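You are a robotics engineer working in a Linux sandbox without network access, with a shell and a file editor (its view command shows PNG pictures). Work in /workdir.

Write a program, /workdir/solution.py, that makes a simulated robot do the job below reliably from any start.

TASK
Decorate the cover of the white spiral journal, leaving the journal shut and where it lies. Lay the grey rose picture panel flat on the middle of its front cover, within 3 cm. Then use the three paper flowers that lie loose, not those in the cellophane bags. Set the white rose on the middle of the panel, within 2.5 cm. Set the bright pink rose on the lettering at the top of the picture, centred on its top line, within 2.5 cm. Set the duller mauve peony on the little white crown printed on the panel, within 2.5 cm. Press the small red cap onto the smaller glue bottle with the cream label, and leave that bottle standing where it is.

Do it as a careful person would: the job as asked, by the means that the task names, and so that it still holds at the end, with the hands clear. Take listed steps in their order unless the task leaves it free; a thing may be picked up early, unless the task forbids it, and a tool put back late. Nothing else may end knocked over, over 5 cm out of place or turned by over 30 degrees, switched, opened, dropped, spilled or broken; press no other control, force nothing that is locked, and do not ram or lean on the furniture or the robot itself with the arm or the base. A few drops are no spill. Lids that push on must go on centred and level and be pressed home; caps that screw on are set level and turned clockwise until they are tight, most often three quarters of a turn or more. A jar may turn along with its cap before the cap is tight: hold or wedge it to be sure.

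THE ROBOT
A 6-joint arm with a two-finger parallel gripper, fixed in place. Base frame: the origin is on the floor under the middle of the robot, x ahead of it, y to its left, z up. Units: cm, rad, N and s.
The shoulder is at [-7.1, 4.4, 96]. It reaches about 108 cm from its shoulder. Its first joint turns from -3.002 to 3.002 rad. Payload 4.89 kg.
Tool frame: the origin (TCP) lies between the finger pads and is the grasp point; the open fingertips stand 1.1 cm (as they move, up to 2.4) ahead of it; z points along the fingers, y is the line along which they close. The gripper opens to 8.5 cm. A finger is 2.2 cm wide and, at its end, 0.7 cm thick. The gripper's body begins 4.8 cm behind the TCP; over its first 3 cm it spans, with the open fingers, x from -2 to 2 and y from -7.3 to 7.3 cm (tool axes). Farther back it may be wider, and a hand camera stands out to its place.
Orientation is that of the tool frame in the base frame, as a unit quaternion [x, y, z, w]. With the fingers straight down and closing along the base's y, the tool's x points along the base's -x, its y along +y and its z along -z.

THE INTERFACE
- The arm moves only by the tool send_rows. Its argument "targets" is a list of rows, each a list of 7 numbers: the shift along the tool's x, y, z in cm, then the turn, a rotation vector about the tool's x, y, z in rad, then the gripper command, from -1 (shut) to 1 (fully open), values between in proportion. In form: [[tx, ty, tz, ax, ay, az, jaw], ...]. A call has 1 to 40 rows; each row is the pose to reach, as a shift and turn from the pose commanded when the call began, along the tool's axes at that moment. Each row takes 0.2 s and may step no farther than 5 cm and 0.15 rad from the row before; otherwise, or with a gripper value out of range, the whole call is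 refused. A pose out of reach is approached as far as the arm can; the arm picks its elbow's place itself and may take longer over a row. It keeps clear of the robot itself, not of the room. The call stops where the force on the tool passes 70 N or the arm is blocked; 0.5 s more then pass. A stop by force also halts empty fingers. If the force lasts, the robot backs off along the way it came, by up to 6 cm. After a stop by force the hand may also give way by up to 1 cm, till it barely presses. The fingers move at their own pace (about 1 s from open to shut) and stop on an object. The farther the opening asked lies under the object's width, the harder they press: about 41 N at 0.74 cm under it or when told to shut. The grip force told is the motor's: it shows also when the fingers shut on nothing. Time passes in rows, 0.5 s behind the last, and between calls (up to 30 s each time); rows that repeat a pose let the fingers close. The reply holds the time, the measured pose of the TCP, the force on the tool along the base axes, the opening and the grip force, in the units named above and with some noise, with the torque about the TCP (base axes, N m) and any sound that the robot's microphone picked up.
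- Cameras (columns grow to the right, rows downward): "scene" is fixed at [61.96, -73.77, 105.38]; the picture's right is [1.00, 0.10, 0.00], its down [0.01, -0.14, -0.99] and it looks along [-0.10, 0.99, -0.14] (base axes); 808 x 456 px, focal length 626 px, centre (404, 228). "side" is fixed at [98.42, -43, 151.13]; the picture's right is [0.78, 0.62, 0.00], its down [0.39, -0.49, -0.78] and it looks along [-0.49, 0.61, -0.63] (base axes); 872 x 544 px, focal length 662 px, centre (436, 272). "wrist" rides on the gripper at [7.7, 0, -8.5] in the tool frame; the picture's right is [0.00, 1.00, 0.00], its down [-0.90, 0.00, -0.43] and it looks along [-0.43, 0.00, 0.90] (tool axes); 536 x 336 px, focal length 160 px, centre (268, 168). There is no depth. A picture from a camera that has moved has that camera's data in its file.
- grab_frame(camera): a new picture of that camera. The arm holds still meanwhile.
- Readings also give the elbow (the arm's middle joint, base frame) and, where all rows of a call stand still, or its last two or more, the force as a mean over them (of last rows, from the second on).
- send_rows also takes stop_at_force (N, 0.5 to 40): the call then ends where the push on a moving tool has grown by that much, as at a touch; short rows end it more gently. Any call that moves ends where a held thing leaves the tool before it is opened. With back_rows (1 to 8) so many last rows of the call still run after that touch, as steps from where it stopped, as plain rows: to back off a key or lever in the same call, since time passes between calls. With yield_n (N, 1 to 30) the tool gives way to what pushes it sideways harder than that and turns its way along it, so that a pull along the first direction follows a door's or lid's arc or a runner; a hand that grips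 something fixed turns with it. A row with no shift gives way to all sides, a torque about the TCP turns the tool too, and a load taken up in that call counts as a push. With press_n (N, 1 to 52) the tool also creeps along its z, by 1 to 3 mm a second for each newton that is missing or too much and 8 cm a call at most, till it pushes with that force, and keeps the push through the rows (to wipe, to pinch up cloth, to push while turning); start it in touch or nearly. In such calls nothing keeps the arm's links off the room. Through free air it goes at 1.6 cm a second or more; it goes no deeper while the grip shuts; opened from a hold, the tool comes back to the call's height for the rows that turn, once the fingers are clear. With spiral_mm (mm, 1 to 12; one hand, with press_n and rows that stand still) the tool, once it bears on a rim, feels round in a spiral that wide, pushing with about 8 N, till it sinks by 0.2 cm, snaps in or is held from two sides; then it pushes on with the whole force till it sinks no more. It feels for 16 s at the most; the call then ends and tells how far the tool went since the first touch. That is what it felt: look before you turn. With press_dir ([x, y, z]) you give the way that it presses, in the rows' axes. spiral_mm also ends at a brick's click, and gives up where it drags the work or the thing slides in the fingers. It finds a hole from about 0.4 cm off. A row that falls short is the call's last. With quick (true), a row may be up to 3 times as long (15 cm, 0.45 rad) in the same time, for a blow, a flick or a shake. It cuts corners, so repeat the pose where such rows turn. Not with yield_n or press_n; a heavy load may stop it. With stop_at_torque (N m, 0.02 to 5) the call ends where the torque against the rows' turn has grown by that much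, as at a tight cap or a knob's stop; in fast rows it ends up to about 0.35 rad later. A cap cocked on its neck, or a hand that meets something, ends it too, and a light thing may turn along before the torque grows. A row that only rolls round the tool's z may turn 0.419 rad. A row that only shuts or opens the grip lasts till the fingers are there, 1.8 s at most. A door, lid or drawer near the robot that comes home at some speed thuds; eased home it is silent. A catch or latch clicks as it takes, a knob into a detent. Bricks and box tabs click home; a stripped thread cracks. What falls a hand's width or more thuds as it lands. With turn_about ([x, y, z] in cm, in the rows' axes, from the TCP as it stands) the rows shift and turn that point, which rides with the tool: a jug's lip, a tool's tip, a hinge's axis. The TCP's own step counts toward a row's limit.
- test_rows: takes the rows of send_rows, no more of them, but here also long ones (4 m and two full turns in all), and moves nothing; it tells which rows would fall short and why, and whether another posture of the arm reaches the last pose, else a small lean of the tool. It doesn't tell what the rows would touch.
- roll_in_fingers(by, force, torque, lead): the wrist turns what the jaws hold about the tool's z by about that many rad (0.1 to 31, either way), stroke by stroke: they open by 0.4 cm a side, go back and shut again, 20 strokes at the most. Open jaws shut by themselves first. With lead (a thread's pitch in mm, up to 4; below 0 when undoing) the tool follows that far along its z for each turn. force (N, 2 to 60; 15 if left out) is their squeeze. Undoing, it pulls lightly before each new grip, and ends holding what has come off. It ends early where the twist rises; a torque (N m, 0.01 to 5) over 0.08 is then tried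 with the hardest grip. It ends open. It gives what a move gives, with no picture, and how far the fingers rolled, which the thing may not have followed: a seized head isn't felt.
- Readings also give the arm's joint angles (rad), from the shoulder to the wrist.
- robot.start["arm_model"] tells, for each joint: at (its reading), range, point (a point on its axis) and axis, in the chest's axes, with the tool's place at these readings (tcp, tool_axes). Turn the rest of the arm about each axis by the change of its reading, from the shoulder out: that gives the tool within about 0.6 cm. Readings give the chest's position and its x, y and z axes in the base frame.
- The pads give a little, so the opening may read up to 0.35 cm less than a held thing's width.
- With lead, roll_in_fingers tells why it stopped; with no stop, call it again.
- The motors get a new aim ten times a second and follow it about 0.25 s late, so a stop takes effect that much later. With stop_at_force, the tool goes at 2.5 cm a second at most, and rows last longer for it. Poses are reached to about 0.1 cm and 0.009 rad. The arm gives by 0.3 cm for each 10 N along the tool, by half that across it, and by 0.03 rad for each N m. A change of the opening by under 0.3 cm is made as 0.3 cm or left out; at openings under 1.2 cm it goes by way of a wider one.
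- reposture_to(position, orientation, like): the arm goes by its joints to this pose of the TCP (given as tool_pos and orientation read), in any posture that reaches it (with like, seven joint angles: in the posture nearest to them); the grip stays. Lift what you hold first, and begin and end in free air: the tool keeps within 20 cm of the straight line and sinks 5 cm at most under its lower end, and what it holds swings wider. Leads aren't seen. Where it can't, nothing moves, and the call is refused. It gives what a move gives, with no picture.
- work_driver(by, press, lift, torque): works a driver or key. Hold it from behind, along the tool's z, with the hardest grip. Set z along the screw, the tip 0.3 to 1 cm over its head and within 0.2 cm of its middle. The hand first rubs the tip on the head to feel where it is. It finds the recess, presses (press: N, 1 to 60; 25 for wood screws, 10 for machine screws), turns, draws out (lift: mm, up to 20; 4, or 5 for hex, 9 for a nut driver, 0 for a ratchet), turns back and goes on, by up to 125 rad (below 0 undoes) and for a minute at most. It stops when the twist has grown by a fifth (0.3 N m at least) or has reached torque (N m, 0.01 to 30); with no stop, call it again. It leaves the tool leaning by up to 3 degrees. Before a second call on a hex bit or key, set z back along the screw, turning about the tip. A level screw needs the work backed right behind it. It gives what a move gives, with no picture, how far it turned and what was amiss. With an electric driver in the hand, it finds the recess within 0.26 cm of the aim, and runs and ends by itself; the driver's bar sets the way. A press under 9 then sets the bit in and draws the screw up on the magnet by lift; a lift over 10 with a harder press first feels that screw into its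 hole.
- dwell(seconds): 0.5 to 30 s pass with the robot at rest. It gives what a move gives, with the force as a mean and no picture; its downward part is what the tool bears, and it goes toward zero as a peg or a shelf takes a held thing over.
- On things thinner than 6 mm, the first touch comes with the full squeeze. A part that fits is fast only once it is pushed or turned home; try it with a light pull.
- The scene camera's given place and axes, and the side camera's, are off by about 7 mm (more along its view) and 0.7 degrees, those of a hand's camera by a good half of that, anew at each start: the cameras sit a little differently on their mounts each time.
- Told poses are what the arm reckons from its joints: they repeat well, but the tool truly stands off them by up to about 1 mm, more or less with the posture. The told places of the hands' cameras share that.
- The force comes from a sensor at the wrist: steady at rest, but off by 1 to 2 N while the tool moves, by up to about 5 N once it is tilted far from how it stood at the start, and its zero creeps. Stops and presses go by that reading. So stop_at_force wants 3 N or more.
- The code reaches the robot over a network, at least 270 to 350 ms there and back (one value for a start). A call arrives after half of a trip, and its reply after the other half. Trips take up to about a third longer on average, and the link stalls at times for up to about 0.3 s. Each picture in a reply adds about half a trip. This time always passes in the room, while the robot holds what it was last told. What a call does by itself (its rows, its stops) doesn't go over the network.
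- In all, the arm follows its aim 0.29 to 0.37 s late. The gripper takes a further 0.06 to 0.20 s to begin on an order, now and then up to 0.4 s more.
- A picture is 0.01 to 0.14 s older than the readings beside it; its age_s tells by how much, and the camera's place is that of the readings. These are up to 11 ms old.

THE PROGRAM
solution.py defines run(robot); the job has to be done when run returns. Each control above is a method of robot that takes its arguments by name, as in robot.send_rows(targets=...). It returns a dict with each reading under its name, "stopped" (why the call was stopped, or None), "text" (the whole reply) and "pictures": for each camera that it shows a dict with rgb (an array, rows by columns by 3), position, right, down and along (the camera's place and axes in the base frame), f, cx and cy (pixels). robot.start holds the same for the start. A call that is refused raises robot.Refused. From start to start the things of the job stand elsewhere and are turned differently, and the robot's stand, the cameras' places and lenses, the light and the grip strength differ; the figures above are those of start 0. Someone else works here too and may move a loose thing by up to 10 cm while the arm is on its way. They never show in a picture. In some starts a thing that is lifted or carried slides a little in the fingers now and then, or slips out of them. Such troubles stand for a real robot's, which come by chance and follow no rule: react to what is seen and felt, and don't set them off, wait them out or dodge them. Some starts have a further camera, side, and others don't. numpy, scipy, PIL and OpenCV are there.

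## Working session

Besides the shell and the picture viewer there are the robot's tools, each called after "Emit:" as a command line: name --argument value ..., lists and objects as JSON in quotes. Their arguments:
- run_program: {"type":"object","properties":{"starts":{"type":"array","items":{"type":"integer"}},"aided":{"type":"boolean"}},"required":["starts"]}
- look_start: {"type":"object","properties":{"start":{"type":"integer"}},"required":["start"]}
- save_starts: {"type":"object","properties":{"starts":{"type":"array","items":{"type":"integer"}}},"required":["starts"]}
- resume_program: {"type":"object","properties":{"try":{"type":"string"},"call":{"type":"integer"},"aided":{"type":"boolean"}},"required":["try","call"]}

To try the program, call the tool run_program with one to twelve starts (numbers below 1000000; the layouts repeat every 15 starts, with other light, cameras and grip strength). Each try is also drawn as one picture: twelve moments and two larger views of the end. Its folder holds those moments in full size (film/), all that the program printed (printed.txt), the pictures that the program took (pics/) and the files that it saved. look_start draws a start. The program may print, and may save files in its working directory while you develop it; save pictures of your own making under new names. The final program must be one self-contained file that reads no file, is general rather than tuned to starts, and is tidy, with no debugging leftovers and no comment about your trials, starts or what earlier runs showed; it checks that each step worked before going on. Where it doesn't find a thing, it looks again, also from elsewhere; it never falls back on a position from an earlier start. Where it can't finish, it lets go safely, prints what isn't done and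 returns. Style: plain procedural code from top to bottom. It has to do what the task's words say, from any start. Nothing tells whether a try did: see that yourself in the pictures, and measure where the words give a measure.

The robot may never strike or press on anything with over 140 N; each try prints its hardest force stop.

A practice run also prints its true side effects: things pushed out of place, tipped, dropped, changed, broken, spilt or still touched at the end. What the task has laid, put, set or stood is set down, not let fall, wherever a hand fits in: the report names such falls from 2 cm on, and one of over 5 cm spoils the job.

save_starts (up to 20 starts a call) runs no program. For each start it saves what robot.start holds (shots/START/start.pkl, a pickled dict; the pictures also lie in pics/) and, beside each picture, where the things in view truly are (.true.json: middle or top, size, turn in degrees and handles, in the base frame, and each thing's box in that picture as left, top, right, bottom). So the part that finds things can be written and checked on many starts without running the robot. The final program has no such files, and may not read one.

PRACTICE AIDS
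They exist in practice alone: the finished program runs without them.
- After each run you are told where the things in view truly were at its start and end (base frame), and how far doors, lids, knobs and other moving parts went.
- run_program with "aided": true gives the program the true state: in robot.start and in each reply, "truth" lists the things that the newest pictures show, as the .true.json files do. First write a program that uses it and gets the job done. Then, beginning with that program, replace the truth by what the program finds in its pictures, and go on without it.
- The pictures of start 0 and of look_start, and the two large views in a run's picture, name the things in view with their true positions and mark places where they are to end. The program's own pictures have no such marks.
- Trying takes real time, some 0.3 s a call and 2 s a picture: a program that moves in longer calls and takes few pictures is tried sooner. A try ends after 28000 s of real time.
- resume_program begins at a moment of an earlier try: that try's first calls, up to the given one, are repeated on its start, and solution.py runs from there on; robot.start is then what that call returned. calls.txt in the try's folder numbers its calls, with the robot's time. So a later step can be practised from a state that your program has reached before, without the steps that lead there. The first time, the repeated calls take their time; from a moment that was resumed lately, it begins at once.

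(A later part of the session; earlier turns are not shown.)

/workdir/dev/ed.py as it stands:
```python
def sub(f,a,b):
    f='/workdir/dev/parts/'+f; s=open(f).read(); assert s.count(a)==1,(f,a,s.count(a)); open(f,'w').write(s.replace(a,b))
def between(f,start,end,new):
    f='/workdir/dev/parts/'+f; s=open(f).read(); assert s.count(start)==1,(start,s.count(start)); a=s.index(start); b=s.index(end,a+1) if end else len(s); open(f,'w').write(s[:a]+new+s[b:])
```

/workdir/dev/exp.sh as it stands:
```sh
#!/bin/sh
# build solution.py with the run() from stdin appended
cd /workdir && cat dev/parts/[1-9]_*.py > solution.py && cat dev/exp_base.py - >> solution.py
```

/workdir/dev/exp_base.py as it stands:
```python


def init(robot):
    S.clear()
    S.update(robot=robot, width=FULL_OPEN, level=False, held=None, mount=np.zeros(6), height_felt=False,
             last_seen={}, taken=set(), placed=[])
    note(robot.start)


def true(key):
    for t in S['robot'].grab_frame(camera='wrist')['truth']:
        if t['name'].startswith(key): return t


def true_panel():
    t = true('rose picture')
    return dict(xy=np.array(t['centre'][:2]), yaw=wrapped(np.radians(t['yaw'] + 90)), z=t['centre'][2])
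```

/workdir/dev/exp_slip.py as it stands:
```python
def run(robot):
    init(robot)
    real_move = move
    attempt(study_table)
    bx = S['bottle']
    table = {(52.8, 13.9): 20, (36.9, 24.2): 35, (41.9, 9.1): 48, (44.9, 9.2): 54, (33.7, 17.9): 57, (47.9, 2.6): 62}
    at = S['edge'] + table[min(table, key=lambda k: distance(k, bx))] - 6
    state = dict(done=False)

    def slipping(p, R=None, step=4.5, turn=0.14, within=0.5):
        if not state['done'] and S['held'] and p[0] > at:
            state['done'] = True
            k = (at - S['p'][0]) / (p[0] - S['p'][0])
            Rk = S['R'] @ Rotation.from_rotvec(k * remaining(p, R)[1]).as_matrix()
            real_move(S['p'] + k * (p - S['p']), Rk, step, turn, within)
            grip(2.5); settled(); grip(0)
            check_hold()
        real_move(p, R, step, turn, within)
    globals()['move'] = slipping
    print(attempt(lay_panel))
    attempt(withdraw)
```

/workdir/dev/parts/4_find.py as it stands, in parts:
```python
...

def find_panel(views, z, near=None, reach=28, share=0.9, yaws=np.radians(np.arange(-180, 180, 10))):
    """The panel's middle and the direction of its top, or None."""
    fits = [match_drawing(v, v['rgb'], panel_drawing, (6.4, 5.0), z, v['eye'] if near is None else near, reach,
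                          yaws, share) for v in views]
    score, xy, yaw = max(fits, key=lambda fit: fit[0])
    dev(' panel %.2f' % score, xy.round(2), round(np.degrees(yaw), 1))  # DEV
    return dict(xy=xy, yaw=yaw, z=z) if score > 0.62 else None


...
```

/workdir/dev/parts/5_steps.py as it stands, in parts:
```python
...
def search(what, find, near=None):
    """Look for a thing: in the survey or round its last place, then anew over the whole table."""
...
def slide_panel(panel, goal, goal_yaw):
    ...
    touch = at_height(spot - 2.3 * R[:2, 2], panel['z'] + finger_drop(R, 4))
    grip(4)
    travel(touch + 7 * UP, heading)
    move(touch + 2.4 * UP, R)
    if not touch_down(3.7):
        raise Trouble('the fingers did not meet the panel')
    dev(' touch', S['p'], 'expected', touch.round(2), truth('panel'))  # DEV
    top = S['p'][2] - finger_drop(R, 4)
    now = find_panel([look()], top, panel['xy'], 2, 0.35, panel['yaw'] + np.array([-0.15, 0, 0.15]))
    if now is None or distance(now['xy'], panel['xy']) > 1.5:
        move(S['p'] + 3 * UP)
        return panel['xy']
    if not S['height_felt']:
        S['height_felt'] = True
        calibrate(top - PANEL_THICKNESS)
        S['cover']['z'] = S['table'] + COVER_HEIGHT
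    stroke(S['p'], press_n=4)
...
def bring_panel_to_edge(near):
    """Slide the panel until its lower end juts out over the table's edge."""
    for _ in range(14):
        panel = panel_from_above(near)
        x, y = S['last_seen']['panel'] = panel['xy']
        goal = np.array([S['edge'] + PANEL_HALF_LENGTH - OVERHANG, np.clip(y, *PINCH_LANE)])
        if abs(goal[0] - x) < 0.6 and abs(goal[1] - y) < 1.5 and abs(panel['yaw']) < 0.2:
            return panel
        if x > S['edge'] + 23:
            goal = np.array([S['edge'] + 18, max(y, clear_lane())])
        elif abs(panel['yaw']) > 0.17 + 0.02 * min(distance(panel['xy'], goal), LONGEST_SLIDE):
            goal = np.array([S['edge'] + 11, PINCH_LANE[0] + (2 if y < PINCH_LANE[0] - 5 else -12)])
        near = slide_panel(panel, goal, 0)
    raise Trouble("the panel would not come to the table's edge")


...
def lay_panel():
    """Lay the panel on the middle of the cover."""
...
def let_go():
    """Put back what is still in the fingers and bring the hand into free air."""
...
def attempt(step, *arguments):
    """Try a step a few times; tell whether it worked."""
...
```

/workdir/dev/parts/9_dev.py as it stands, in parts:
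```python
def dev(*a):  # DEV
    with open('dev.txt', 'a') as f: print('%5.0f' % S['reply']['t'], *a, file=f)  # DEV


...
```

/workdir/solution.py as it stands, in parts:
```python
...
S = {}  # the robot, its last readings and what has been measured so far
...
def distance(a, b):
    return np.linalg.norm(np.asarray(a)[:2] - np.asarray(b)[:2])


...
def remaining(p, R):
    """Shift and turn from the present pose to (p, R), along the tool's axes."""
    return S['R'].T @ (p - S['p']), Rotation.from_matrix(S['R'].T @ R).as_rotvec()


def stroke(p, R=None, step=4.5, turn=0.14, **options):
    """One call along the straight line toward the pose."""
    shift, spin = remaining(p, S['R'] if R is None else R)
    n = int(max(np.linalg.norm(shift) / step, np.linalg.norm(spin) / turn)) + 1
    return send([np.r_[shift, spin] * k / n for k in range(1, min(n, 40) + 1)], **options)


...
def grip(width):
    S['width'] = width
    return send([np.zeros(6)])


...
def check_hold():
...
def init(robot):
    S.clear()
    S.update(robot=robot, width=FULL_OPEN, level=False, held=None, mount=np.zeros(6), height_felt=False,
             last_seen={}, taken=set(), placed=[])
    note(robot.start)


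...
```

```bash
cd /workdir; cat runs/029_start19/dev.txt | cut -c1-200; grep -E "hold|LOST" runs/029_start12/dev.txt | cut -c1-200; cd dev; sed -i 's/grip(2.5); settled(); grip(0)/grip(8.5); stroke(S["p"] - 3 * S["R"][:, 2] * [1, 1, 0], step=4); grip(0)/' exp_slip.py; sh exp.sh < exp_slip.py
```

```text
   33 cal 968 [ 0.18 -0.12  0.94] [0.34 0.03 0.19] 75.12 0.074
   33  cover [0.41, 0.43, 0.5, 0.5, 0.58, 0.55, 0.61, 0.81] [95.92 22.12] -0.1
   48  cover [0.84] [96.06 22.11] -0.6
   48  edge 28.10 0.63 [0.06 0.05]
   48   bottle 0.38 [53.2 13.8] 4.0 next 0.21
   48  panel 0.92 [44.65 52.95] 0.0
   60  panel 0.91 [44.63 53.04] -0.0
   69  touch [47.55 53.01 77.37] expected [47.63 53.04 77.49] TRUE [44.6, 53.1, 75.1] yaw -90.0 tilt 0 foot 75.0
   69  panel 0.87 [44.59 53.13] 0.4
   69 cal 968 [ 0.19 -0.18  1.02] [0.32 0.04 0.15] 75.01 0.074
   77  slid [30.6 53. ] 0.0 [33.65 53.09 77.33] [3.0, -0.4, 4.9] None TRUE [32.6, 53.1, 75.1] yaw -90.0 tilt 0 foot 75.0
   80  panel 0.91 [32.55 53.07] 0.1
   87  touch [35.56 53.02 77.37] expected [35.55 53.07 77.37] TRUE [32.6, 53.1, 75.1] yaw -90.0 tilt 0 foot 75.0
   87  panel 0.88 [32.54 53.05] 0.2
   91  slid [30.6 53.1] -0.0 [33.7  53.09 77.35] [1.1, 0.5, 4.0] None TRUE [30.9, 53.2, 75.1] yaw -90.0 tilt 0 foot 75.0
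   94  panel 0.92 [30.84 53.14] 0.0
  112    hold panel [24.84 51.78 75.18] 0.12 19.8 TRUE [30.9, 53.2, 75.2] yaw -90.0 tilt 0 foot 75.1
  117    hold panel [28.35 51.72 83.59] 0.12 20.8 TRUE [33.9, 53.1, 81.2] yaw -90.0 tilt 25 foot 78.2
  120 STOP [42.15 32.95 84.01] 0.0 22.5 stopped in row 8: the held thing left the tool; the commanded pose is now the measured one
  122    LOST panel [42.15 32.97 84.02] 0.0 21.7 TRUE [48.3, 34.7, 75.1] yaw -94.0 tilt 0 foot 75.0
  122 TROUBLE the panel is not in the fingers
  143  panel 0.36 [101.01  28.71] -93.7
  152  panel 0.92 [48.26 34.65] -3.2
  157  panel 0.91 [48.26 34.71] -3.7
  166  touch [48.21 34.67 77.36] expected [48.26 34.71 77.37] TRUE [48.3, 34.8, 75.1] yaw -94.0 tilt 0 foot 75.0
  166  panel 0.88 [48.17 34.73] -3.6
  175  slid [36.8 45.9] 0.09 [36.81 45.87 77.36] [1.3, -1.2, 3.3] None TRUE [38.6, 43.8, 75.1] yaw -90.0 tilt 0 foot 75.0
  180  panel 0.91 [38.53 43.76] 0.1
  187  touch [41.56 43.86 77.39] expected [41.53 43.77 77.37] TRUE [38.6, 43.8, 75.1] yaw -90.0 tilt 0 foot 75.0
  187  panel 0.88 [38.47 43.86] 0.2
  194  slid [30.6 52. ] -0.0 [33.57 52.03 77.36] [0.6, -1.5, 3.7] None TRUE [31.5, 50.4, 75.1] yaw -89.0 tilt 0 foot 75.0
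  198  panel 0.92 [31.51 50.4 ] 1.4
  205  touch [34.51 50.46 77.37] expected [34.51 50.47 77.37] TRUE [31.5, 50.4, 75.1] yaw -89.0 tilt 0 foot 75.0
  205  panel 0.88 [31.46 50.34] 1.5
  209  slid [30.6 52. ] -0.03 [33.63 51.97 77.37] [0.9, -0.1, 2.4] None TRUE [30.8, 51.7, 75.1] yaw -90.0 tilt 0 foot 75.0
  212  panel 0.92 [30.74 51.61] 0.5
  230    hold panel [24.85 50.13 75.21] 0.12 19.3 TRUE [30.8, 51.7, 75.2] yaw -90.0 tilt 0 foot 75.1
  235    hold panel [28.37 50.16 83.58] 0.12 19.7 TRUE [33.7, 51.6, 81.1] yaw -90.0 tilt 25 foot 78.1
  239    hold panel [44.87 29.59 84.04] 0.12 19.8 TRUE [50.3, 28.3, 81.6] yaw -119.0 tilt 25 foot 78.6
  244    hold panel [69.41 29.47 84.89] 0.12 20.0 TRUE [74.8, 28.1, 82.4] yaw -119.0 tilt 25 foot 79.4
  248    hold panel [83.37 20.35 84.99] 0.12 20.1 TRUE [89.2, 21.6, 82.3] yaw -91.0 tilt 25 foot 79.2
  251    hold panel [91.4  20.28 84.99] 0.12 19.5 TRUE [97.2, 21.6, 82.3] yaw -91.0 tilt 25 foot 79.3
  255    hold panel [91.44 20.29 82.68] 0.12 19.9 TRUE [97.2, 21.6, 80.0] yaw -91.0 tilt 25 foot 77.0
  287  panel 0.83 [96.51 21.59] -0.9
  132    hold panel [19.96 53.94 75.22] 0.13 28.7 TRUE [25.8, 55.3, 75.2] yaw -90.0 tilt 0 foot 75.1
  138    hold panel [23.42 53.87 83.53] 0.13 28.7 TRUE [28.7, 55.2, 81.1] yaw -90.0 tilt 25 foot 78.1
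  142    hold panel [39.87 37.2  84.02] 0.13 28.6 TRUE [45.2, 35.9, 81.5] yaw -118.0 tilt 25 foot 78.5
  150    hold panel [52.2  37.1  84.58] 0.13 28.3 TRUE [58.1, 35.0, 81.7] yaw -120.0 tilt 25 foot 78.7
  154    hold panel [64.37 37.24 84.94] 0.13 29.1 TRUE [70.8, 34.9, 81.8] yaw -119.0 tilt 25 foot 78.8
  161    hold panel [78.35 20.22 85.  ] 0.13 28.9 TRUE [85.1, 21.2, 81.9] yaw -91.0 tilt 25 foot 78.8
  164    hold panel [86.41 20.32 85.02] 0.13 28.6 TRUE [93.2, 21.3, 81.9] yaw -91.0 tilt 25 foot 78.8
  168    hold panel [86.3  20.29 82.64] 0.17 28.9 TRUE [93.2, 21.3, 79.8] yaw -91.0 tilt 23 foot 77.0
```

Emit:
run_program --starts '[12,23,13,18]' --aided true

```text
start 12: the program ran to its end; ended at 215 s after 121 calls; force stops 0; side effects: none; picture: runs/030_start12/film.png
truly, at the start (base frame, cm): rose picture panel middle [41.7, 53.0, 75.1], turned -90.0 degrees; front of the white journal top [91.0, 21.2, 77.0], turned -90.0 degrees; full-blown white paper rose middle [77.9, 37.5, 76.0], turned -90.0 degrees; full-blown pink paper rose middle [78.7, 40.8, 76.0], turned -90.0 degrees; back of the picture panel, along its top edge top [47.1, 53.0, 75.0], turned 90.0 degrees; paper peony middle [69.9, 38.3, 76.0], turned -90.0 degrees; lower right corner of the picture panel top [38.1, 50.2, 75.1], turned -90.0 degrees; paper glue bottle middle [36.9, 24.2, 80.6], turned -21.0 degrees; ivory paper rosebud middle [65.6, -2.6, 75.7], turned -12.0 degrees; red nozzle cap middle [44.0, -5.0, 76.4], turned -90.0 degrees; small pale pink paper rose middle [67.8, -2.2, 75.9], turned -120.0 degrees; small pale pink paper rose middle [66.6, -5.1, 75.9], turned 89.0 degrees; small pale pink paper rose middle [69.6, -1.2, 76.4],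 turned 119.0 degrees; pale pink paper rosebud middle [68.9, -4.2, 75.8], turned 155.0 degrees; small ivory paper rose middle [71.3, -0.4, 75.8], turned 30.0 degrees; medium pale pink paper rose middle [71.0, -3.4, 76.0], turned -117.0 degrees
truly, at the end (base frame, cm): rose picture panel middle [92.0, 21.9, 77.1], turned -83.0 degrees; front of the white journal top [91.0, 21.2, 77.0], turned -90.0 degrees; full-blown white paper rose middle [77.9, 37.5, 76.0], turned -90.0 degrees; full-blown pink paper rose middle [78.7, 40.8, 76.0], turned -90.0 degrees; back of the picture panel, along its top edge top [97.4, 22.5, 77.0], turned 97.0 degrees; paper peony middle [69.9, 38.3, 76.0], turned -90.0 degrees; lower right corner of the picture panel top [88.7, 18.7, 77.2], turned -83.0 degrees; paper glue bottle middle [36.9, 24.2, 80.6], turned -21.0 degrees; white journal cover middle [91.0, 22.0, 76.9], turned to -0.0 degrees (shut 0.0, open 180.0); second chipboard page of the white journal middle [91.0, 22.2, 76.5], turned to -0.0 degrees (shut 0.0, open 180.0); third chipboard page of the white journal middle [91.0, 22.2, 76.3], turned to -0.0 degrees (shut 0.0, open 180.0); fourth chipboard page of the white journal middle [91.0, 22.2, 76.2], turned to -0.0 degrees (shut 0.0, open 180.0); fifth chipboard page of the white journal middle [91.0, 22.2, 76.0], turned to -0.0 degrees (shut 0.0, open 180.0); sixth chipboard page of the white journal middle [91.0, 22.2, 75.8], turned to -0.0 degrees (shut 0.0, open 180.0); seventh chipboard page of the white journal middle [91.0, 22.2, 75.7], turned to -0.0 degrees (shut 0.0, open 180.0); eighth chipboard page of the white journal middle [91.0, 22.2, 75.5], turned to -0.0 degrees (shut 0.0, open 180.0)
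truly, parts that move: white journal cover turns from 0 (shut) to 180 (open) degrees: -0 at the start, -0 to -0 on the way, -0 at the end; second chipboard page of the white journal turns from 0 (shut) to 180 (open) degrees: -0 at the start, -0 to -0 on the way, -0 at the end; third chipboard page of the white journal turns from 0 (shut) to 180 (open) degrees: -0 at the start, -0 to -0 on the way, -0 at the end; fourth chipboard page of the white journal turns from 0 (shut) to 180 (open) degrees: -0 at the start, -0 to -0 on the way, -0 at the end; fifth chipboard page of the white journal turns from 0 (shut) to 180 (open) degrees: -0 at the start, -0 to -0 on the way, -0 at the end; sixth chipboard page of the white journal turns from 0 (shut) to 180 (open) degrees: -0 at the start, -0 to -0 on the way, -0 at the end; seventh chipboard page of the white journal turns from 0 (shut) to 180 (open) degrees: -0 at the start, -0 to -0 on the way, -0 at the end; eighth chipboard page of the white journal turns from 0 (shut) to 180 (open) degrees: -0 at the start, -0 to -0 on the way, -0 at the end
True

start 23: the program ran to its end; ended at 1951 s after 1152 calls; force stops 0; side effects: journal was pushed out of place; orange sheet was pushed out of place; picture: runs/030_start23/film.png
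truly, at the start (base frame, cm): rose picture panel middle [38.4, 49.5, 75.1], turned -90.0 degrees; front of the white journal top [96.0, 16.2, 77.0], turned -90.0 degrees; full-blown white paper rose middle [82.9, 32.5, 76.0], turned -90.0 degrees; full-blown pink paper rose middle [83.7, 35.8, 76.0], turned -90.0 degrees; back of the picture panel, along its top edge top [43.8, 49.5, 75.0], turned 90.0 degrees; paper peony middle [66.9, 35.1, 76.0], turned -90.0 degrees; lower right corner of the picture panel top [34.8, 46.7, 75.1], turned -90.0 degrees; paper glue bottle middle [41.9, 9.1, 80.6], turned 149.0 degrees; red nozzle cap middle [49.0, -10.0, 76.4], turned -90.0 degrees; card sheet middle [70.9, 16.1, 75.2], its own corners [[56.7, 26.8, 75.2], [57.2, 4.8, 75.2], [85.2, 5.4, 75.2], [84.6, 27.4, 75.2]], 100% lying open; ivory paper rosebud middle [70.6, -7.6, 75.7], turned -12.0 degrees; small pale pink paper rose middle [72.8, -7.2, 75.9], turned -120.0 degrees; small pale pink paper rose middle [74.6, -6.2, 76.4], turned 119.0 degrees; small pale pink paper rose middle [71.6, -10.1, 75.9], turned 89.0 degrees; small ivory paper rose middle [76.3, -5.4, 75.8], turned 30.0 degrees; craft mat middle [79.2, 10.9, 75.1], turned -90.0 degrees
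truly, at the end (base frame, cm): rose picture panel middle [95.3, 17.6, 75.3], turned -82.0 degrees; front of the white journal top [114.4, 16.6, 76.9], turned -84.0 degrees; full-blown white paper rose middle [82.8, 32.5, 76.0], turned -90.0 degrees; full-blown pink paper rose middle [83.6, 35.8, 76.0], turned -90.0 degrees; back of the picture panel, along its top edge top [100.6, 18.3, 75.2], turned 98.0 degrees; paper peony middle [66.8, 35.1, 76.0], turned -90.0 degrees; lower right corner of the picture panel top [92.1, 14.3, 75.3], turned -82.0 degrees; paper glue bottle middle [41.9, 9.1, 80.6], turned 149.0 degrees; craft mat middle [78.8, 10.9, 75.1], turned -90.0 degrees; lace border strip middle [75.5, 8.3, 75.3], its own corners [[77.4, 13.9, 75.3], [69.9, 6.1, 75.3], [73.6, 2.6, 75.3], [81.1, 10.4, 75.3]], 100% lying open; card sheet middle [64.5, 14.9, 75.2], its own corners [[48.9, 23.4, 75.0], [52.5, 1.7, 75.2], [80.1, 6.4, 75.2], [76.5, 28.1, 75.2]], 100% lying open; large cream paper rose middle [80.9, 39.5, 76.1], turned -33.0 degrees; large deep pink paper rose middle [84.3, 39.8, 76.1], turned -90.0 degrees; medium deep pink paper rose middle [87.3, 40.1, 76.0], turned -59.0 degrees; medium ivory paper rose middle [88.7, -1.2, 76.0], turned 54.0 degrees; medium blush pink paper rose middle [86.2, -2.3, 76.0], turned 170.0 degrees
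truly, parts that move: brown journal cover turns from 0 (shut) to 180 (open) degrees: -0 at the start, -0 to -0 on the way, -0 at the end; first chipboard page of the brown journal turns from 0 (shut) to 180 (open) degrees: -0 at the start, -0 to -0 on the way, -0 at the end; white journal cover turns from 0 (shut) to 180 (open) degrees: -0 at the start, -0 to -0 on the way, -0 at the end; first chipboard page of the white journal turns from 0 (shut) to 180 (open) degrees: -0 at the start, -0 to -0 on the way, -0 at the end; second chipboard page of the white journal turns from 0 (shut) to 180 (open) degrees: -0 at the start, -0 to -0 on the way, -0 at the end; third chipboard page of the white journal turns from 0 (shut) to 180 (open) degrees: -0 at the start, -0 to -0 on the way, -0 at the end; fourth chipboard page of the white journal turns from 0 (shut) to 180 (open) degrees: -0 at the start, -0 to -0 on the way, -0 at the end; fifth chipboard page of the white journal turns from 0 (shut) to 180 (open) degrees: -0 at the start, -0 to -0 on the way, -0 at the end
Trouble: the panel is not on the cover
Trouble: the panel would not come to the table's edge
Trouble: the panel would not come to the table's edge
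Trouble: the panel would not come to the table's edge
Trouble: the panel would not come to the table's edge
False

start 13: the program ran to its end; ended at 221 s after 121 calls; force stops 0; side effects: none; picture: runs/030_start13/film.png
truly, at the start (base frame, cm): rose picture panel middle [37.3, 51.5, 75.1], turned -90.0 degrees; front of the white journal top [91.0, 21.2, 77.0], turned -90.0 degrees; full-blown white paper rose middle [79.8, 35.4, 76.0], turned 67.0 degrees; full-blown pink paper rose middle [78.7, 40.8, 76.0], turned -90.0 degrees; back of the picture panel, along its top edge top [42.7, 51.5, 75.0], turned 90.0 degrees; paper peony middle [59.9, 37.0, 76.0], turned -90.0 degrees; lower right corner of the picture panel top [33.7, 48.7, 75.1], turned -90.0 degrees; paper glue bottle middle [44.9, 9.2, 80.6], turned 44.0 degrees; ivory paper rosebud middle [65.6, -2.6, 75.7], turned -12.0 degrees; small pale pink paper rose middle [69.6, -1.2, 76.4], turned 119.0 degrees; small pale pink paper rose middle [67.8, -2.2, 75.9], turned -120.0 degrees; small pale pink paper rose middle [66.6, -5.1, 75.9], turned 89.0 degrees; small ivory paper rose middle [71.3, -0.4, 75.8], turned 30.0 degrees; pale pink paper rosebud middle [68.9, -4.2, 75.8], turned 155.0 degrees; medium pale pink paper rose middle [71.0, -3.4, 76.0], turned -117.0 degrees; red nozzle cap middle [44.0, -5.0, 76.4], turned -90.0 degrees
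truly, at the end (base frame, cm): rose picture panel middle [91.9, 22.0, 77.1], turned -86.0 degrees; front of the white journal top [91.0, 21.2, 77.0], turned -90.0 degrees; full-blown white paper rose middle [79.8, 35.4, 76.0], turned 67.0 degrees; full-blown pink paper rose middle [78.7, 40.8, 76.0], turned -90.0 degrees; back of the picture panel, along its top edge top [97.2, 22.4, 77.0], turned 94.0 degrees; paper peony middle [59.9, 37.0, 76.0], turned -90.0 degrees; lower right corner of the picture panel top [88.5, 18.9, 77.2], turned -86.0 degrees; paper glue bottle middle [44.9, 9.2, 80.6], turned 44.0 degrees; white journal cover middle [91.0, 22.0, 76.9], turned to -0.0 degrees (shut 0.0, open 180.0); first chipboard page of the white journal middle [91.0, 22.2, 76.7], turned to -0.0 degrees (shut 0.0, open 180.0); second chipboard page of the white journal middle [91.0, 22.2, 76.5], turned to -0.0 degrees (shut 0.0, open 180.0); third chipboard page of the white journal middle [91.0, 22.2, 76.3], turned to -0.0 degrees (shut 0.0, open 180.0); fourth chipboard page of the white journal middle [91.0, 22.2, 76.2], turned to -0.0 degrees (shut 0.0, open 180.0); fifth chipboard page of the white journal middle [91.0, 22.2, 76.0], turned to -0.0 degrees (shut 0.0, open 180.0); sixth chipboard page of the white journal middle [91.0, 22.2, 75.8], turned to -0.0 degrees (shut 0.0, open 180.0); seventh chipboard page of the white journal middle [91.0, 22.2, 75.7], turned to -0.0 degrees (shut 0.0, open 180.0)
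truly, parts that move: white journal cover turns from 0 (shut) to 180 (open) degrees: -0 at the start, -0 to -0 on the way, -0 at the end; first chipboard page of the white journal turns from 0 (shut) to 180 (open) degrees: -0 at the start, -0 to -0 on the way, -0 at the end; second chipboard page of the white journal turns from 0 (shut) to 180 (open) degrees: -0 at the start, -0 to -0 on the way, -0 at the end; third chipboard page of the white journal turns from 0 (shut) to 180 (open) degrees: -0 at the start, -0 to -0 on the way, -0 at the end; fourth chipboard page of the white journal turns from 0 (shut) to 180 (open) degrees: -0 at the start, -0 to -0 on the way, -0 at the end; fifth chipboard page of the white journal turns from 0 (shut) to 180 (open) degrees: -0 at the start, -0 to -0 on the way, -0 at the end; sixth chipboard page of the white journal turns from 0 (shut) to 180 (open) degrees: -0 at the start, -0 to -0 on the way, -0 at the end; seventh chipboard page of the white journal turns from 0 (shut) to 180 (open) degrees: -0 at the start, -0 to -0 on the way, -0 at the end
True

start 18: the program ran to its end; ended at 1000 s after 738 calls; force stops 0; side effects: panel doesn't lie flat; picture: runs/030_start18/film.png
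truly, at the start (base frame, cm): rose picture panel middle [44.3, 57.8, 75.1], turned -90.0 degrees; front of the white journal top [96.0, 26.2, 77.0], turned -90.0 degrees; full-blown white paper rose middle [82.9, 42.5, 76.0], turned -90.0 degrees; full-blown pink paper rose middle [83.7, 45.8, 76.0], turned -90.0 degrees; back of the picture panel, along its top edge top [49.7, 57.8, 75.0], turned 90.0 degrees; paper peony middle [68.7, 44.0, 76.0], turned -90.0 degrees; lower right corner of the picture panel top [40.7, 55.0, 75.1], turned -90.0 degrees; paper glue bottle middle [33.7, 17.9, 80.6], turned -131.0 degrees; card sheet middle [70.9, 26.1, 75.2], its own corners [[56.7, 36.8, 75.2], [57.2, 14.8, 75.2], [85.2, 15.4, 75.2], [84.6, 37.4, 75.2]], 100% lying open; white card offcut middle [57.5, 63.0, 75.0], its own corners [[57.2, 68.0, 75.0], [56.5, 58.0, 75.0], [57.9, 58.0, 75.0], [58.6, 67.9, 75.0]], 100% lying open; black card offcut middle [61.5, 62.0, 75.0], its own corners [[59.5, 67.1, 75.0], [61.8, 56.5, 75.0], [63.5, 56.9, 75.0], [61.3, 67.5, 75.0]], 100% lying open
truly, at the end (base frame, cm): rose picture panel middle [83.2, 27.9, 76.6], turned -93.0 degrees; front of the white journal top [96.0, 26.2, 77.0], turned -90.0 degrees; full-blown white paper rose middle [82.9, 42.5, 76.0], turned -90.0 degrees; full-blown pink paper rose middle [83.7, 45.8, 76.0], turned -90.0 degrees; back of the picture panel, along its top edge top [88.5, 27.6, 77.4], turned 87.0 degrees; paper peony middle [68.7, 44.0, 76.0], turned -90.0 degrees; lower right corner of the picture panel top [79.5, 25.3, 76.0], turned -93.0 degrees; paper glue bottle middle [33.7, 17.9, 80.6], turned -131.0 degrees; craft mat middle [79.2, 20.9, 75.1], turned -90.0 degrees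; white journal cover middle [96.0, 27.0, 76.9], turned to -0.0 degrees (shut 0.0, open 180.0); first chipboard page of the white journal middle [96.0, 27.2, 76.7], turned to -0.0 degrees (shut 0.0, open 180.0); lace border strip middle [80.2, 18.0, 75.3], its own corners [[82.9, 23.4, 75.3], [74.4, 16.7, 75.3], [77.5, 12.7, 75.3], [86.0, 19.4, 75.3]], 100% lying open; second chipboard page of the white journal middle [96.0, 27.2, 76.5], turned to -0.0 degrees (shut 0.0, open 180.0); third chipboard page of the white journal middle [96.0, 27.2, 76.3], turned to -0.0 degrees (shut 0.0, open 180.0); fourth chipboard page of the white journal middle [96.0, 27.2, 76.2], turned to -0.0 degrees (shut 0.0, open 180.0); fifth chipboard page of the white journal middle [96.0, 27.2, 76.0], turned to -0.0 degrees (shut 0.0, open 180.0)
truly, parts that move: white journal cover turns from 0 (shut) to 180 (open) degrees: -0 at the start, -0 to -0 on the way, -0 at the end; first chipboard page of the white journal turns from 0 (shut) to 180 (open) degrees: -0 at the start, -0 to -0 on the way, -0 at the end; second chipboard page of the white journal turns from 0 (shut) to 180 (open) degrees: -0 at the start, -0 to -0 on the way, -0 at the end; third chipboard page of the white journal turns from 0 (shut) to 180 (open) degrees: -0 at the start, -0 to -0 on the way, -0 at the end; fourth chipboard page of the white journal turns from 0 (shut) to 180 (open) degrees: -0 at the start, -0 to -0 on the way, -0 at the end; fifth chipboard page of the white journal turns from 0 (shut) to 180 (open) degrees: -0 at the start, -0 to -0 on the way, -0 at the end; sixth chipboard page of the white journal turns from 0 (shut) to 180 (open) degrees: -0 at the start, -0 to -0 on the way, -0 at the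 end; seventh chipboard page of the white journal turns from 0 (shut) to 180 (open) degrees: -0 at the start, -0 to -0 on the way, -0 at the end
Trouble: the panel is not in the fingers
Trouble: the panel would not come to the table's edge
Trouble: the panel would not come to the table's edge
Trouble: the panel would not come to the table's edge
Trouble: the panel would not come to the table's edge
False
```

```bash
cd /workdir; grep -E "hold|LOST|STOP|TROUBLE" runs/030_start12/dev.txt | cut -c1-170; echo; sed -n 12,75p runs/030_start23/dev.txt | cut -c1-170; echo;  sed -n 14,45p runs/030_start18/dev.txt | cut -c1-170
```

```text
  113    hold panel [19.96 51.65 75.21] 0.13 28.6 TRUE [26.2, 52.9, 75.2] yaw -89.0 tilt 0 foot 75.1
  118    hold panel [23.45 51.58 83.65] 0.13 28.7 TRUE [29.2, 52.8, 80.9] yaw -90.0 tilt 25 foot 77.9
  122    hold panel [39.68 37.32 83.98] 0.13 29.1 TRUE [45.3, 35.6, 81.3] yaw -118.0 tilt 25 foot 78.2
  132    hold panel [49.4  36.8  84.64] 0.17 28.8 TRUE [57.4, 34.9, 80.3] yaw -112.0 tilt 30 foot 76.5
  136    hold panel [64.07 37.34 85.09] 0.17 28.9 TRUE [72.1, 35.4, 80.8] yaw -112.0 tilt 29 foot 77.2
  142    hold panel [78.07 20.21 85.05] 0.17 28.0 TRUE [86.0, 22.3, 80.8] yaw -83.0 tilt 29 foot 77.1
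  146    hold panel [86.05 20.34 85.12] 0.17 29.0 TRUE [94.0, 22.5, 80.9] yaw -83.0 tilt 29 foot 77.2
  149    hold panel [86.04 20.25 82.8 ] 0.17 28.4 TRUE [94.5, 22.4, 79.5] yaw -83.0 tilt 20 foot 76.8

   74  panel 0.92 [31.6  51.74] 0.0
   81  touch [34.6  51.71 77.37] expected [34.6  51.74 77.37] TRUE [31.6, 51.7, 75.1] yaw -90.0 tilt 0 foot 75.0
   81  panel 0.82 [31.58 51.81] 0.1
   85  slid [30.6 52. ] -0.0 [33.69 52.05 77.37] [1.5, -0.2, 3.0] None TRUE [30.9, 52.0, 75.1] yaw -90.0 tilt 0 foot 75.0
   88  panel 0.92 [30.79 52.02] -0.2
  106    hold panel [24.91 50.69 75.1 ] 0.13 31.6 TRUE [30.8, 52.0, 75.1] yaw -90.0 tilt 0 foot 75.0
  112    hold panel [28.39 50.66 83.52] 0.13 31.4 TRUE [33.7, 52.0, 81.0] yaw -90.0 tilt 25 foot 78.0
  116    hold panel [44.62 24.5  84.07] 0.13 31.8 TRUE [49.9, 23.1, 81.6] yaw -118.0 tilt 25 foot 78.6
  121    hold panel [69.34 24.47 85.02] 0.13 31.7 TRUE [74.7, 23.0, 82.5] yaw -118.0 tilt 25 foot 79.5
  130    hold panel [67.33 23.44 85.  ] 0.17 31.2 TRUE [75.2, 21.6, 80.3] yaw -112.0 tilt 33 foot 76.2
  134    hold panel [83.15 15.22 85.21] 0.17 31.6 TRUE [90.5, 17.2, 79.9] yaw -83.0 tilt 39 foot 75.4
  138    hold panel [91.31 15.35 84.92] 0.17 32.0 TRUE [98.7, 17.3, 79.6] yaw -83.0 tilt 38 foot 75.2
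  143    hold panel [91.25 15.31 82.63] 0.21 32.0 TRUE [98.5, 17.3, 78.7] yaw -84.0 tilt 29 foot 75.2
  181  panel 0.55 [97.48 17.48] 5.6
  181 TROUBLE the panel is not on the cover
  187  panel 0.55 [97.51 17.5 ] 5.5
  196  panel 0.90 [97.5  17.33] 5.3
  200  panel 0.34 [100.56  22.41] -56.9
  207  panel 0.90 [97.5  17.35] 5.6
  218  touch [97.27 17.26 77.7 ] expected [97.27 17.3  77.48] TRUE [97.4, 17.3, 75.3] yaw -84.0 tilt 0 foot 75.2
  218  panel 0.72 [97.28 17.42] 6.3
  226  slid [81.6 19.1] -0.14 [81.41 19.09 77.52] [2.3, -0.4, 2.8] None TRUE [97.3, 17.3, 75.3] yaw -84.0 tilt 0 foot 75.2
  231  panel 0.36 [80.22  7.77] -27.5
  237  panel 0.90 [97.32 17.31] 5.4
  248  touch [97.11 17.24 77.68] expected [97.1  17.27 77.48] TRUE [97.3, 17.3, 75.3] yaw -84.0 tilt 0 foot 75.2
  248  panel 0.72 [97.11 17.4 ] 6.1
  256  slid [81.4 19.1] -0.14 [81.29 19.06 77.53] [3.3, -0.5, 3.8] None TRUE [97.3, 17.3, 75.3] yaw -84.0 tilt 0 foot 75.2
  261  panel 0.34 [79.64  7.73] -37.3
  267  panel 0.90 [97.23 17.32] 5.5
  277  touch [97.04 17.23 77.65] expected [97.03 17.28 77.47] TRUE [97.3, 17.3, 75.3] yaw -84.0 tilt 0 foot 75.2
  277  panel 0.73 [97.06 17.44] 5.9
  286  slid [81.3 19.1] -0.14 [81.25 19.17 77.5 ] [3.6, -1.3, 4.3] None TRUE [97.2, 17.3, 75.3] yaw -84.0 tilt 0 foot 75.2
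  291  panel 0.35 [79.62  7.69] -38.6
  298  panel 0.90 [97.24 17.35] 5.7
  308  touch [96.97 17.33 77.66] expected [97.03 17.31 77.47] TRUE [97.2, 17.3, 75.3] yaw -84.0 tilt 0 foot 75.2
  308  panel 0.72 [97.06 17.34] 6.6
  317  slid [81.3 19.1] -0.14 [81.15 19.08 77.54] [2.1, -1.1, 2.4] None TRUE [97.2, 17.3, 75.3] yaw -84.0 tilt 0 foot 75.2
  321  panel 0.35 [79.89  7.76] -23.1
  328  panel 0.90 [97.22 17.35] 5.5
  338  touch [96.97 17.29 77.65] expected [97.02 17.31 77.47] TRUE [97.2, 17.3, 75.3] yaw -84.0 tilt 0 foot 75.2
  338  panel 0.73 [97.01 17.44] 6.4
  347  slid [81.3 19.1] -0.14 [81.06 19.08 77.51] [2.3, -1.1, 3.0] None TRUE [97.2, 17.3, 75.3] yaw -84.0 tilt 0 foot 75.2
  351  panel 0.36 [79.91  7.75] -28.5
  358  panel 0.90 [97.18 17.33] 5.7
  368  touch [96.98 17.29 77.65] expected [96.98 17.28 77.47] TRUE [97.2, 17.3, 75.3] yaw -84.0 tilt 0 foot 75.2
  368  panel 0.73 [96.99 17.44] 6.3
  376  slid [81.3 19.1] -0.14 [81.17 19.07 77.52] [2.9, -0.7, 3.9] None TRUE [97.1, 17.3, 75.3] yaw -84.0 tilt 0 foot 75.2
  381  panel 0.36 [79.92  7.75] -28.6
  388  panel 0.90 [97.16 17.34] 5.6
  398  touch [97.01 17.24 77.63] expected [96.97 17.3  77.47] TRUE [97.1, 17.3, 75.3] yaw -84.0 tilt 0 foot 75.2
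  398  panel 0.73 [96.97 17.47] 6.1
  406  slid [81.3 19.1] -0.14 [81.22 19.04 77.5 ] [3.3, -0.7, 4.1] None TRUE [97.1, 17.3, 75.3] yaw -84.0 tilt 0 foot 75.2
  411  panel 0.38 [79.59  7.  ] 132.5
  418  panel 0.90 [97.14 17.33] 5.6
  428  touch [96.93 17.24 77.63] expected [96.94 17.29 77.47] TRUE [97.1, 17.3, 75.3] yaw -84.0 tilt 0 foot 75.2
  428  panel 0.73 [96.95 17.44] 5.9
  436  slid [81.2 19.1] -0.14 [81.1  19.14 77.51] [2.0, -1.3, 1.9] None TRUE [97.1, 17.3, 75.3] yaw -84.0 tilt 0 foot 75.2
  441  panel 0.34 [79.59  7.68] -39.1
  448  panel 0.90 [97.14 17.36] 5.5
  458  touch [96.9  17.37 77.65] expected [96.94 17.32 77.47] TRUE [97.1, 17.3, 75.3] yaw -84.0 tilt 0 foot 75.2
  458  panel 0.72 [96.89 17.45] 6.2
  466  slid [81.2 19.2] -0.14 [81.12 19.15 77.5 ] [2.0, -0.8, 2.3] None TRUE [97.1, 17.3, 75.3] yaw -84.0 tilt 0 foot 75.2
  471  panel 0.36 [79.82  7.75] -27.3
  478  panel 0.91 [97.06 17.35] 5.7

   86  panel 0.84 [32.7  58.16] -0.4
   90  slid [30.6 58.1] 0.01 [33.62 58.18 77.38] [1.9, 0.1, 4.0] None TRUE [30.9, 58.1, 75.1] yaw -90.0 tilt 0 foot 75.0
   94  panel 0.91 [30.82 58.13] -0.1
  113    hold panel [24.87 56.75 75.14] 0.11 30.8 TRUE [30.9, 58.1, 75.1] yaw -90.0 tilt 0 foot 75.0
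  118    hold panel [28.33 56.65 83.56] 0.11 31.2 TRUE [33.8, 58.0, 81.0] yaw -90.0 tilt 25 foot 78.0
  123    hold panel [44.66 34.51 84.08] 0.11 30.5 TRUE [50.6, 32.7, 81.3] yaw -119.0 tilt 25 foot 78.2
  127    hold panel [69.23 34.42 85.07] 0.11 30.3 TRUE [75.2, 32.6, 82.3] yaw -119.0 tilt 25 foot 79.3
  137    LOST panel [76.62 26.55 85.09] 0.0 28.0 TRUE [83.1, 27.6, 76.6] yaw -94.0 tilt 10 foot 75.2
  137 TROUBLE the panel is not in the fingers
  159  panel 0.35 [89.05 27.48] -0.6
  168  panel 0.84 [83.27 27.96] -3.4
  172  panel 0.63 [82.96 27.6 ] -5.0
  181  touch [82.93 27.55 79.03] expected [82.96 27.6  77.36] TRUE [83.1, 27.6, 76.6] yaw -94.0 tilt 10 foot 75.2
  181  panel 0.60 [82.77 27.68] -3.7
  186  panel 0.63 [82.98 27.63] -4.6
  195  touch [82.96 27.64 79.04] expected [82.98 27.63 77.36] TRUE [83.1, 27.6, 76.6] yaw -94.0 tilt 10 foot 75.2
  195  panel 0.60 [82.77 27.76] -3.7
  200  panel 0.63 [82.97 27.62] -4.8
  208  touch [82.97 27.64 79.04] expected [82.97 27.62 77.36] TRUE [83.1, 27.6, 76.6] yaw -94.0 tilt 10 foot 75.2
  208  panel 0.60 [82.75 27.63] -3.6
  214  panel 0.63 [83.   27.62] -4.9
  222  touch [83.01 27.6  79.04] expected [83.   27.62 77.36] TRUE [83.1, 27.6, 76.6] yaw -94.0 tilt 10 foot 75.2
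  222  panel 0.60 [82.81 27.72] -4.0
  228  panel 0.62 [82.97 27.64] -4.9
  236  touch [83.   27.72 79.05] expected [82.97 27.64 77.36] TRUE [83.1, 27.6, 76.6] yaw -94.0 tilt 10 foot 75.2
  236  panel 0.60 [82.8 27.7] -3.4
  241  panel 0.63 [83.   27.67] -4.8
  250  touch [83.   27.65 79.05] expected [83.   27.67 77.36] TRUE [83.1, 27.6, 76.6] yaw -94.0 tilt 10 foot 75.2
  250  panel 0.60 [82.81 27.64] -3.8
  255  panel 0.63 [82.99 27.63] -4.9
  264  touch [83.02 27.57 79.04] expected [82.99 27.63 77.36] TRUE [83.1, 27.7, 76.6] yaw -94.0 tilt 10 foot 75.2
  264  panel 0.60 [82.82 27.68] -3.7
```

View /workdir/runs/030_start23/film.png

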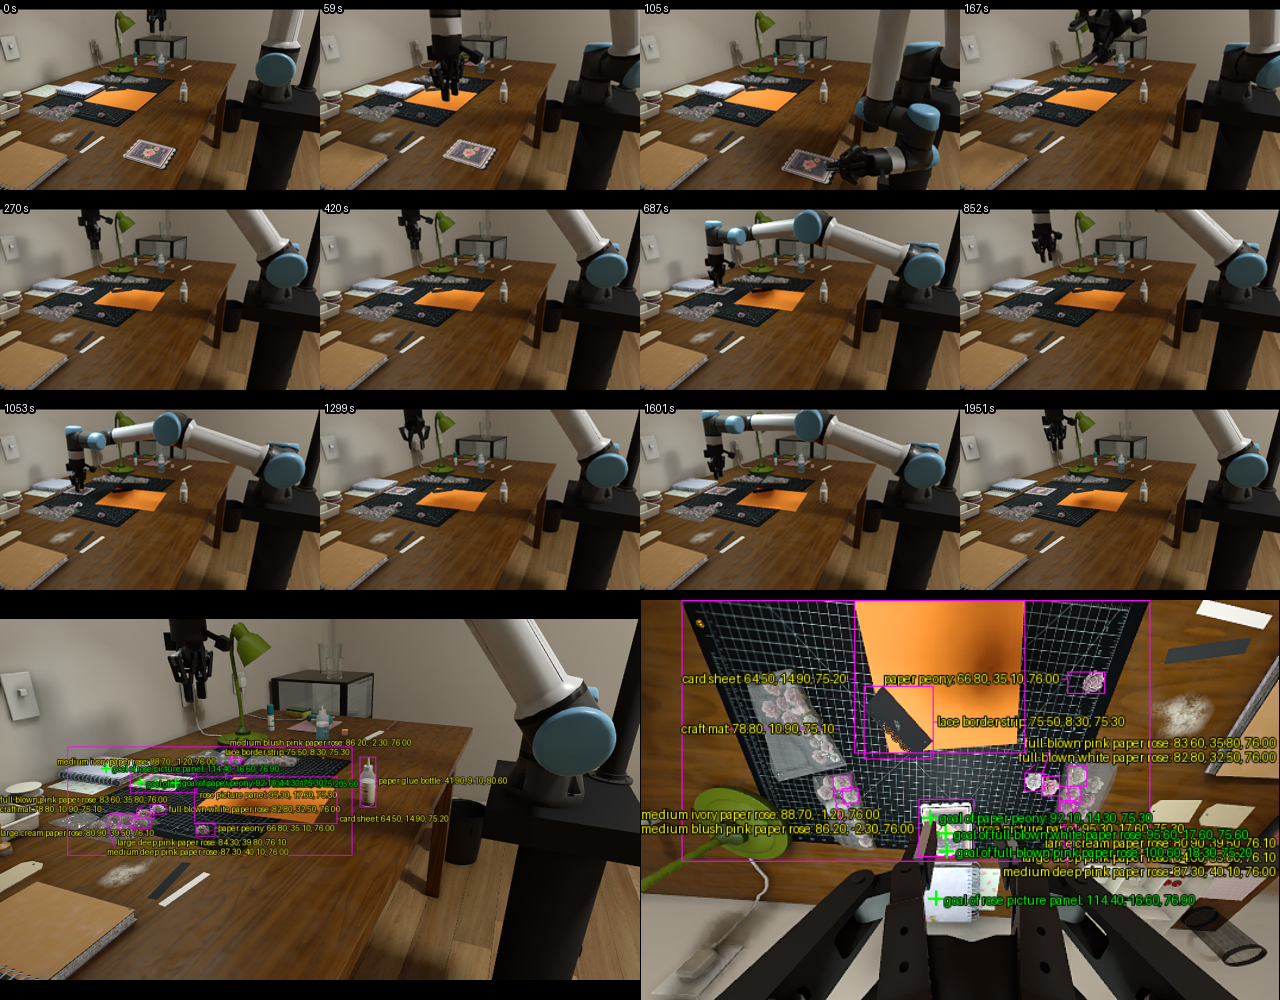

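```bash
cd /workdir; grep -l "hold panel" runs/*/dev.txt | wc -l; grep -H "LOST" runs/*/dev.txt | cut -c6-150; python3 - <<'E'
import glob,re,numpy as np
for f in sorted(glob.glob('/workdir/runs/*/dev.txt')):
    if '030_' in f: continue
    out=[]
    for l in open(f):
        m=re.search(r'hold panel \[(.*?)\] (\S+) (\S+) TRUE \[(.*?)\] yaw (\S+) tilt (\S+)',l)
        if m:
            p=np.array(m[1].split(),float); c=np.array(m[4].split(','),float)
            out.append('%.1f/%s/%s'%(np.linalg.norm(c-p),m[2],m[6]))
    if out: print(f.split('/')[3],' '.join(out))
E
```

```text
20
018_start19/dev.txt:  118    LOST panel [58.87 50.44 84.57] 0.0 22.6 TRUE [62.0, 51.3, 75.2] yaw -81.0 tilt 1 foot 75.0
018_start21/dev.txt:  346    LOST mauve peony [92.97 19.   80.05] 2.52 0.7 TRUE [93.0, 17.2, 78.3] yaw -89.0 tilt 0 foot 77.4
018_start23/dev.txt:  223    LOST white rose [89.39 24.52 82.48] 2.52 0.0 TRUE [84.7, 30.3, 76.0] yaw -82.0 tilt 0 foot 75.2
018_start24/dev.txt:  225    LOST white rose [83.88 35.12 82.28] 2.27 0.0 TRUE [83.5, 33.9, 76.0] yaw -60.0 tilt 0 foot 75.2
018_start24/dev.txt:  296    LOST white rose [95.61 22.1  82.62] 3.04 0.1 TRUE [91.4, 26.5, 78.0] yaw -73.0 tilt 0 foot 77.1
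029_start19/dev.txt:  122    LOST panel [42.15 32.97 84.02] 0.0 21.7 TRUE [48.3, 34.7, 75.1] yaw -94.0 tilt 0 foot 75.0
030_start18/dev.txt:  137    LOST panel [76.62 26.55 85.09] 0.0 28.0 TRUE [83.1, 27.6, 76.6] yaw -94.0 tilt 10 foot 75.2
017_start17 6.1/0.11/0 6.0/0.11/25 6.1/0.11/25 6.0/0.11/25 6.1/0.11/25
017_start18 6.5/0.11/0 12.8/0.0/0 6.1/0.11/0 6.0/0.11/0 6.0/0.11/0
017_start19 6.2/0.12/0 6.2/0.12/25 6.1/0.12/25 6.1/0.12/25 6.1/0.12/25
017_start20 6.1/0.13/0 6.0/0.13/25 6.1/0.13/25 6.1/0.13/25 6.1/0.13/25
018_start18 6.2/0.11/0 6.2/0.11/25 6.2/0.11/25 6.2/0.11/25 6.2/0.11/25
018_start19 6.3/0.12/0 6.4/0.12/25
018_start21 6.2/0.12/0 6.2/0.12/25 6.5/0.12/25 6.6/0.12/25 6.5/0.12/25
018_start22 6.1/0.12/0 6.1/0.12/25 6.1/0.12/25 6.5/0.12/25 6.5/0.12/25
018_start23 6.3/0.13/0 6.3/0.13/25 6.2/0.13/25 6.2/0.13/25 6.2/0.13/25
018_start24 6.1/0.13/0 6.5/0.13/25 6.5/0.13/25 6.5/0.13/25 6.5/0.13/25
029_start12 6.0/0.13/0 6.0/0.13/25 6.0/0.13/25 6.9/0.13/25 7.5/0.13/25 7.5/0.13/25 7.5/0.13/25 7.5/0.17/23
029_start13 6.3/0.12/0 6.3/0.12/25 6.3/0.12/25 6.3/0.12/25 6.7/0.12/25 6.8/0.12/25 6.7/0.12/25 6.7/0.12/25
029_start18 6.0/0.11/0 6.1/0.11/25 6.0/0.11/25 6.0/0.11/25 6.6/0.11/25 6.5/0.11/25 6.5/0.11/25 6.5/0.11/25
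029_start19 6.2/0.12/0 6.2/0.12/25 6.2/0.12/0 6.1/0.12/25 6.1/0.12/25 6.1/0.12/25 6.5/0.12/25 6.5/0.12/25 6.5/0.12/25
029_start20 6.0/0.16/0 6.0/0.13/25 6.0/0.13/25 6.0/0.13/25 6.0/0.13/25 6.6/0.13/25 6.6/0.13/25 6.6/0.13/25
029_start23 6.1/0.13/0 6.0/0.13/25 6.0/0.13/25 6.0/0.13/25 7.9/0.13/25 7.8/0.13/25 7.9/0.13/25 7.9/0.17/22
```

```bash
cd /workdir/dev; python3 - <<'E'
from ed import *
sub('4_find.py',"yaws=np.radians(np.arange(-180, 180, 10))):","yaws=np.radians(np.arange(-180, 180, 10)), least=0.62):")
sub('4_find.py',"if score > 0.62 else None","if score > least else None")
sub('5_steps.py',"panel['yaw'] + np.array([-0.15, 0, 0.15]))","panel['yaw'] + np.array([-0.15, 0, 0.15]), 0.5)")
E
cat > exp_slip.py <<'E'
def run(robot):
    init(robot)
    real_move = move
    attempt(study_table)
    bx = S['bottle']
    table = TABLE
    at = S['edge'] + table[min(table, key=lambda k: distance(k, bx))] - 6
    state = dict(done=False)

    def slipping(p, R=None, step=4.5, turn=0.14, within=0.5):
        if not state['done'] and S['held'] and p[0] > at:
            state['done'] = True
            k = (at - S['p'][0]) / (p[0] - S['p'][0])
            Rk = S['R'] @ Rotation.from_rotvec(k * remaining(p, R)[1]).as_matrix()
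            real_move(S['p'] + k * (p - S['p']), Rk, step, turn, within)
            grip(6); stroke(S["p"] - 7 * S["R"][:, 2] * [1, 1, 0], step=4); grip(0)
            check_hold()
        real_move(p, R, step, turn, within)
    globals()['move'] = slipping
    for _ in range(2):
        try:
            let_go(); lay_panel(); print('laid'); break
        except Trouble as t: print(t)
    attempt(withdraw)
E
(echo "TABLE = {(52.8, 13.9): 20, (36.9, 24.2): 35, (41.9, 9.1): 46, (44.9, 9.2): 30, (33.7, 17.9): 57, (47.9, 2.6): 62}"; cat exp_slip.py) | sh exp.sh; sed -i 's/for _ in range(14):/for _ in range(10):/' ../solution.py
```

```text
(no output)
```

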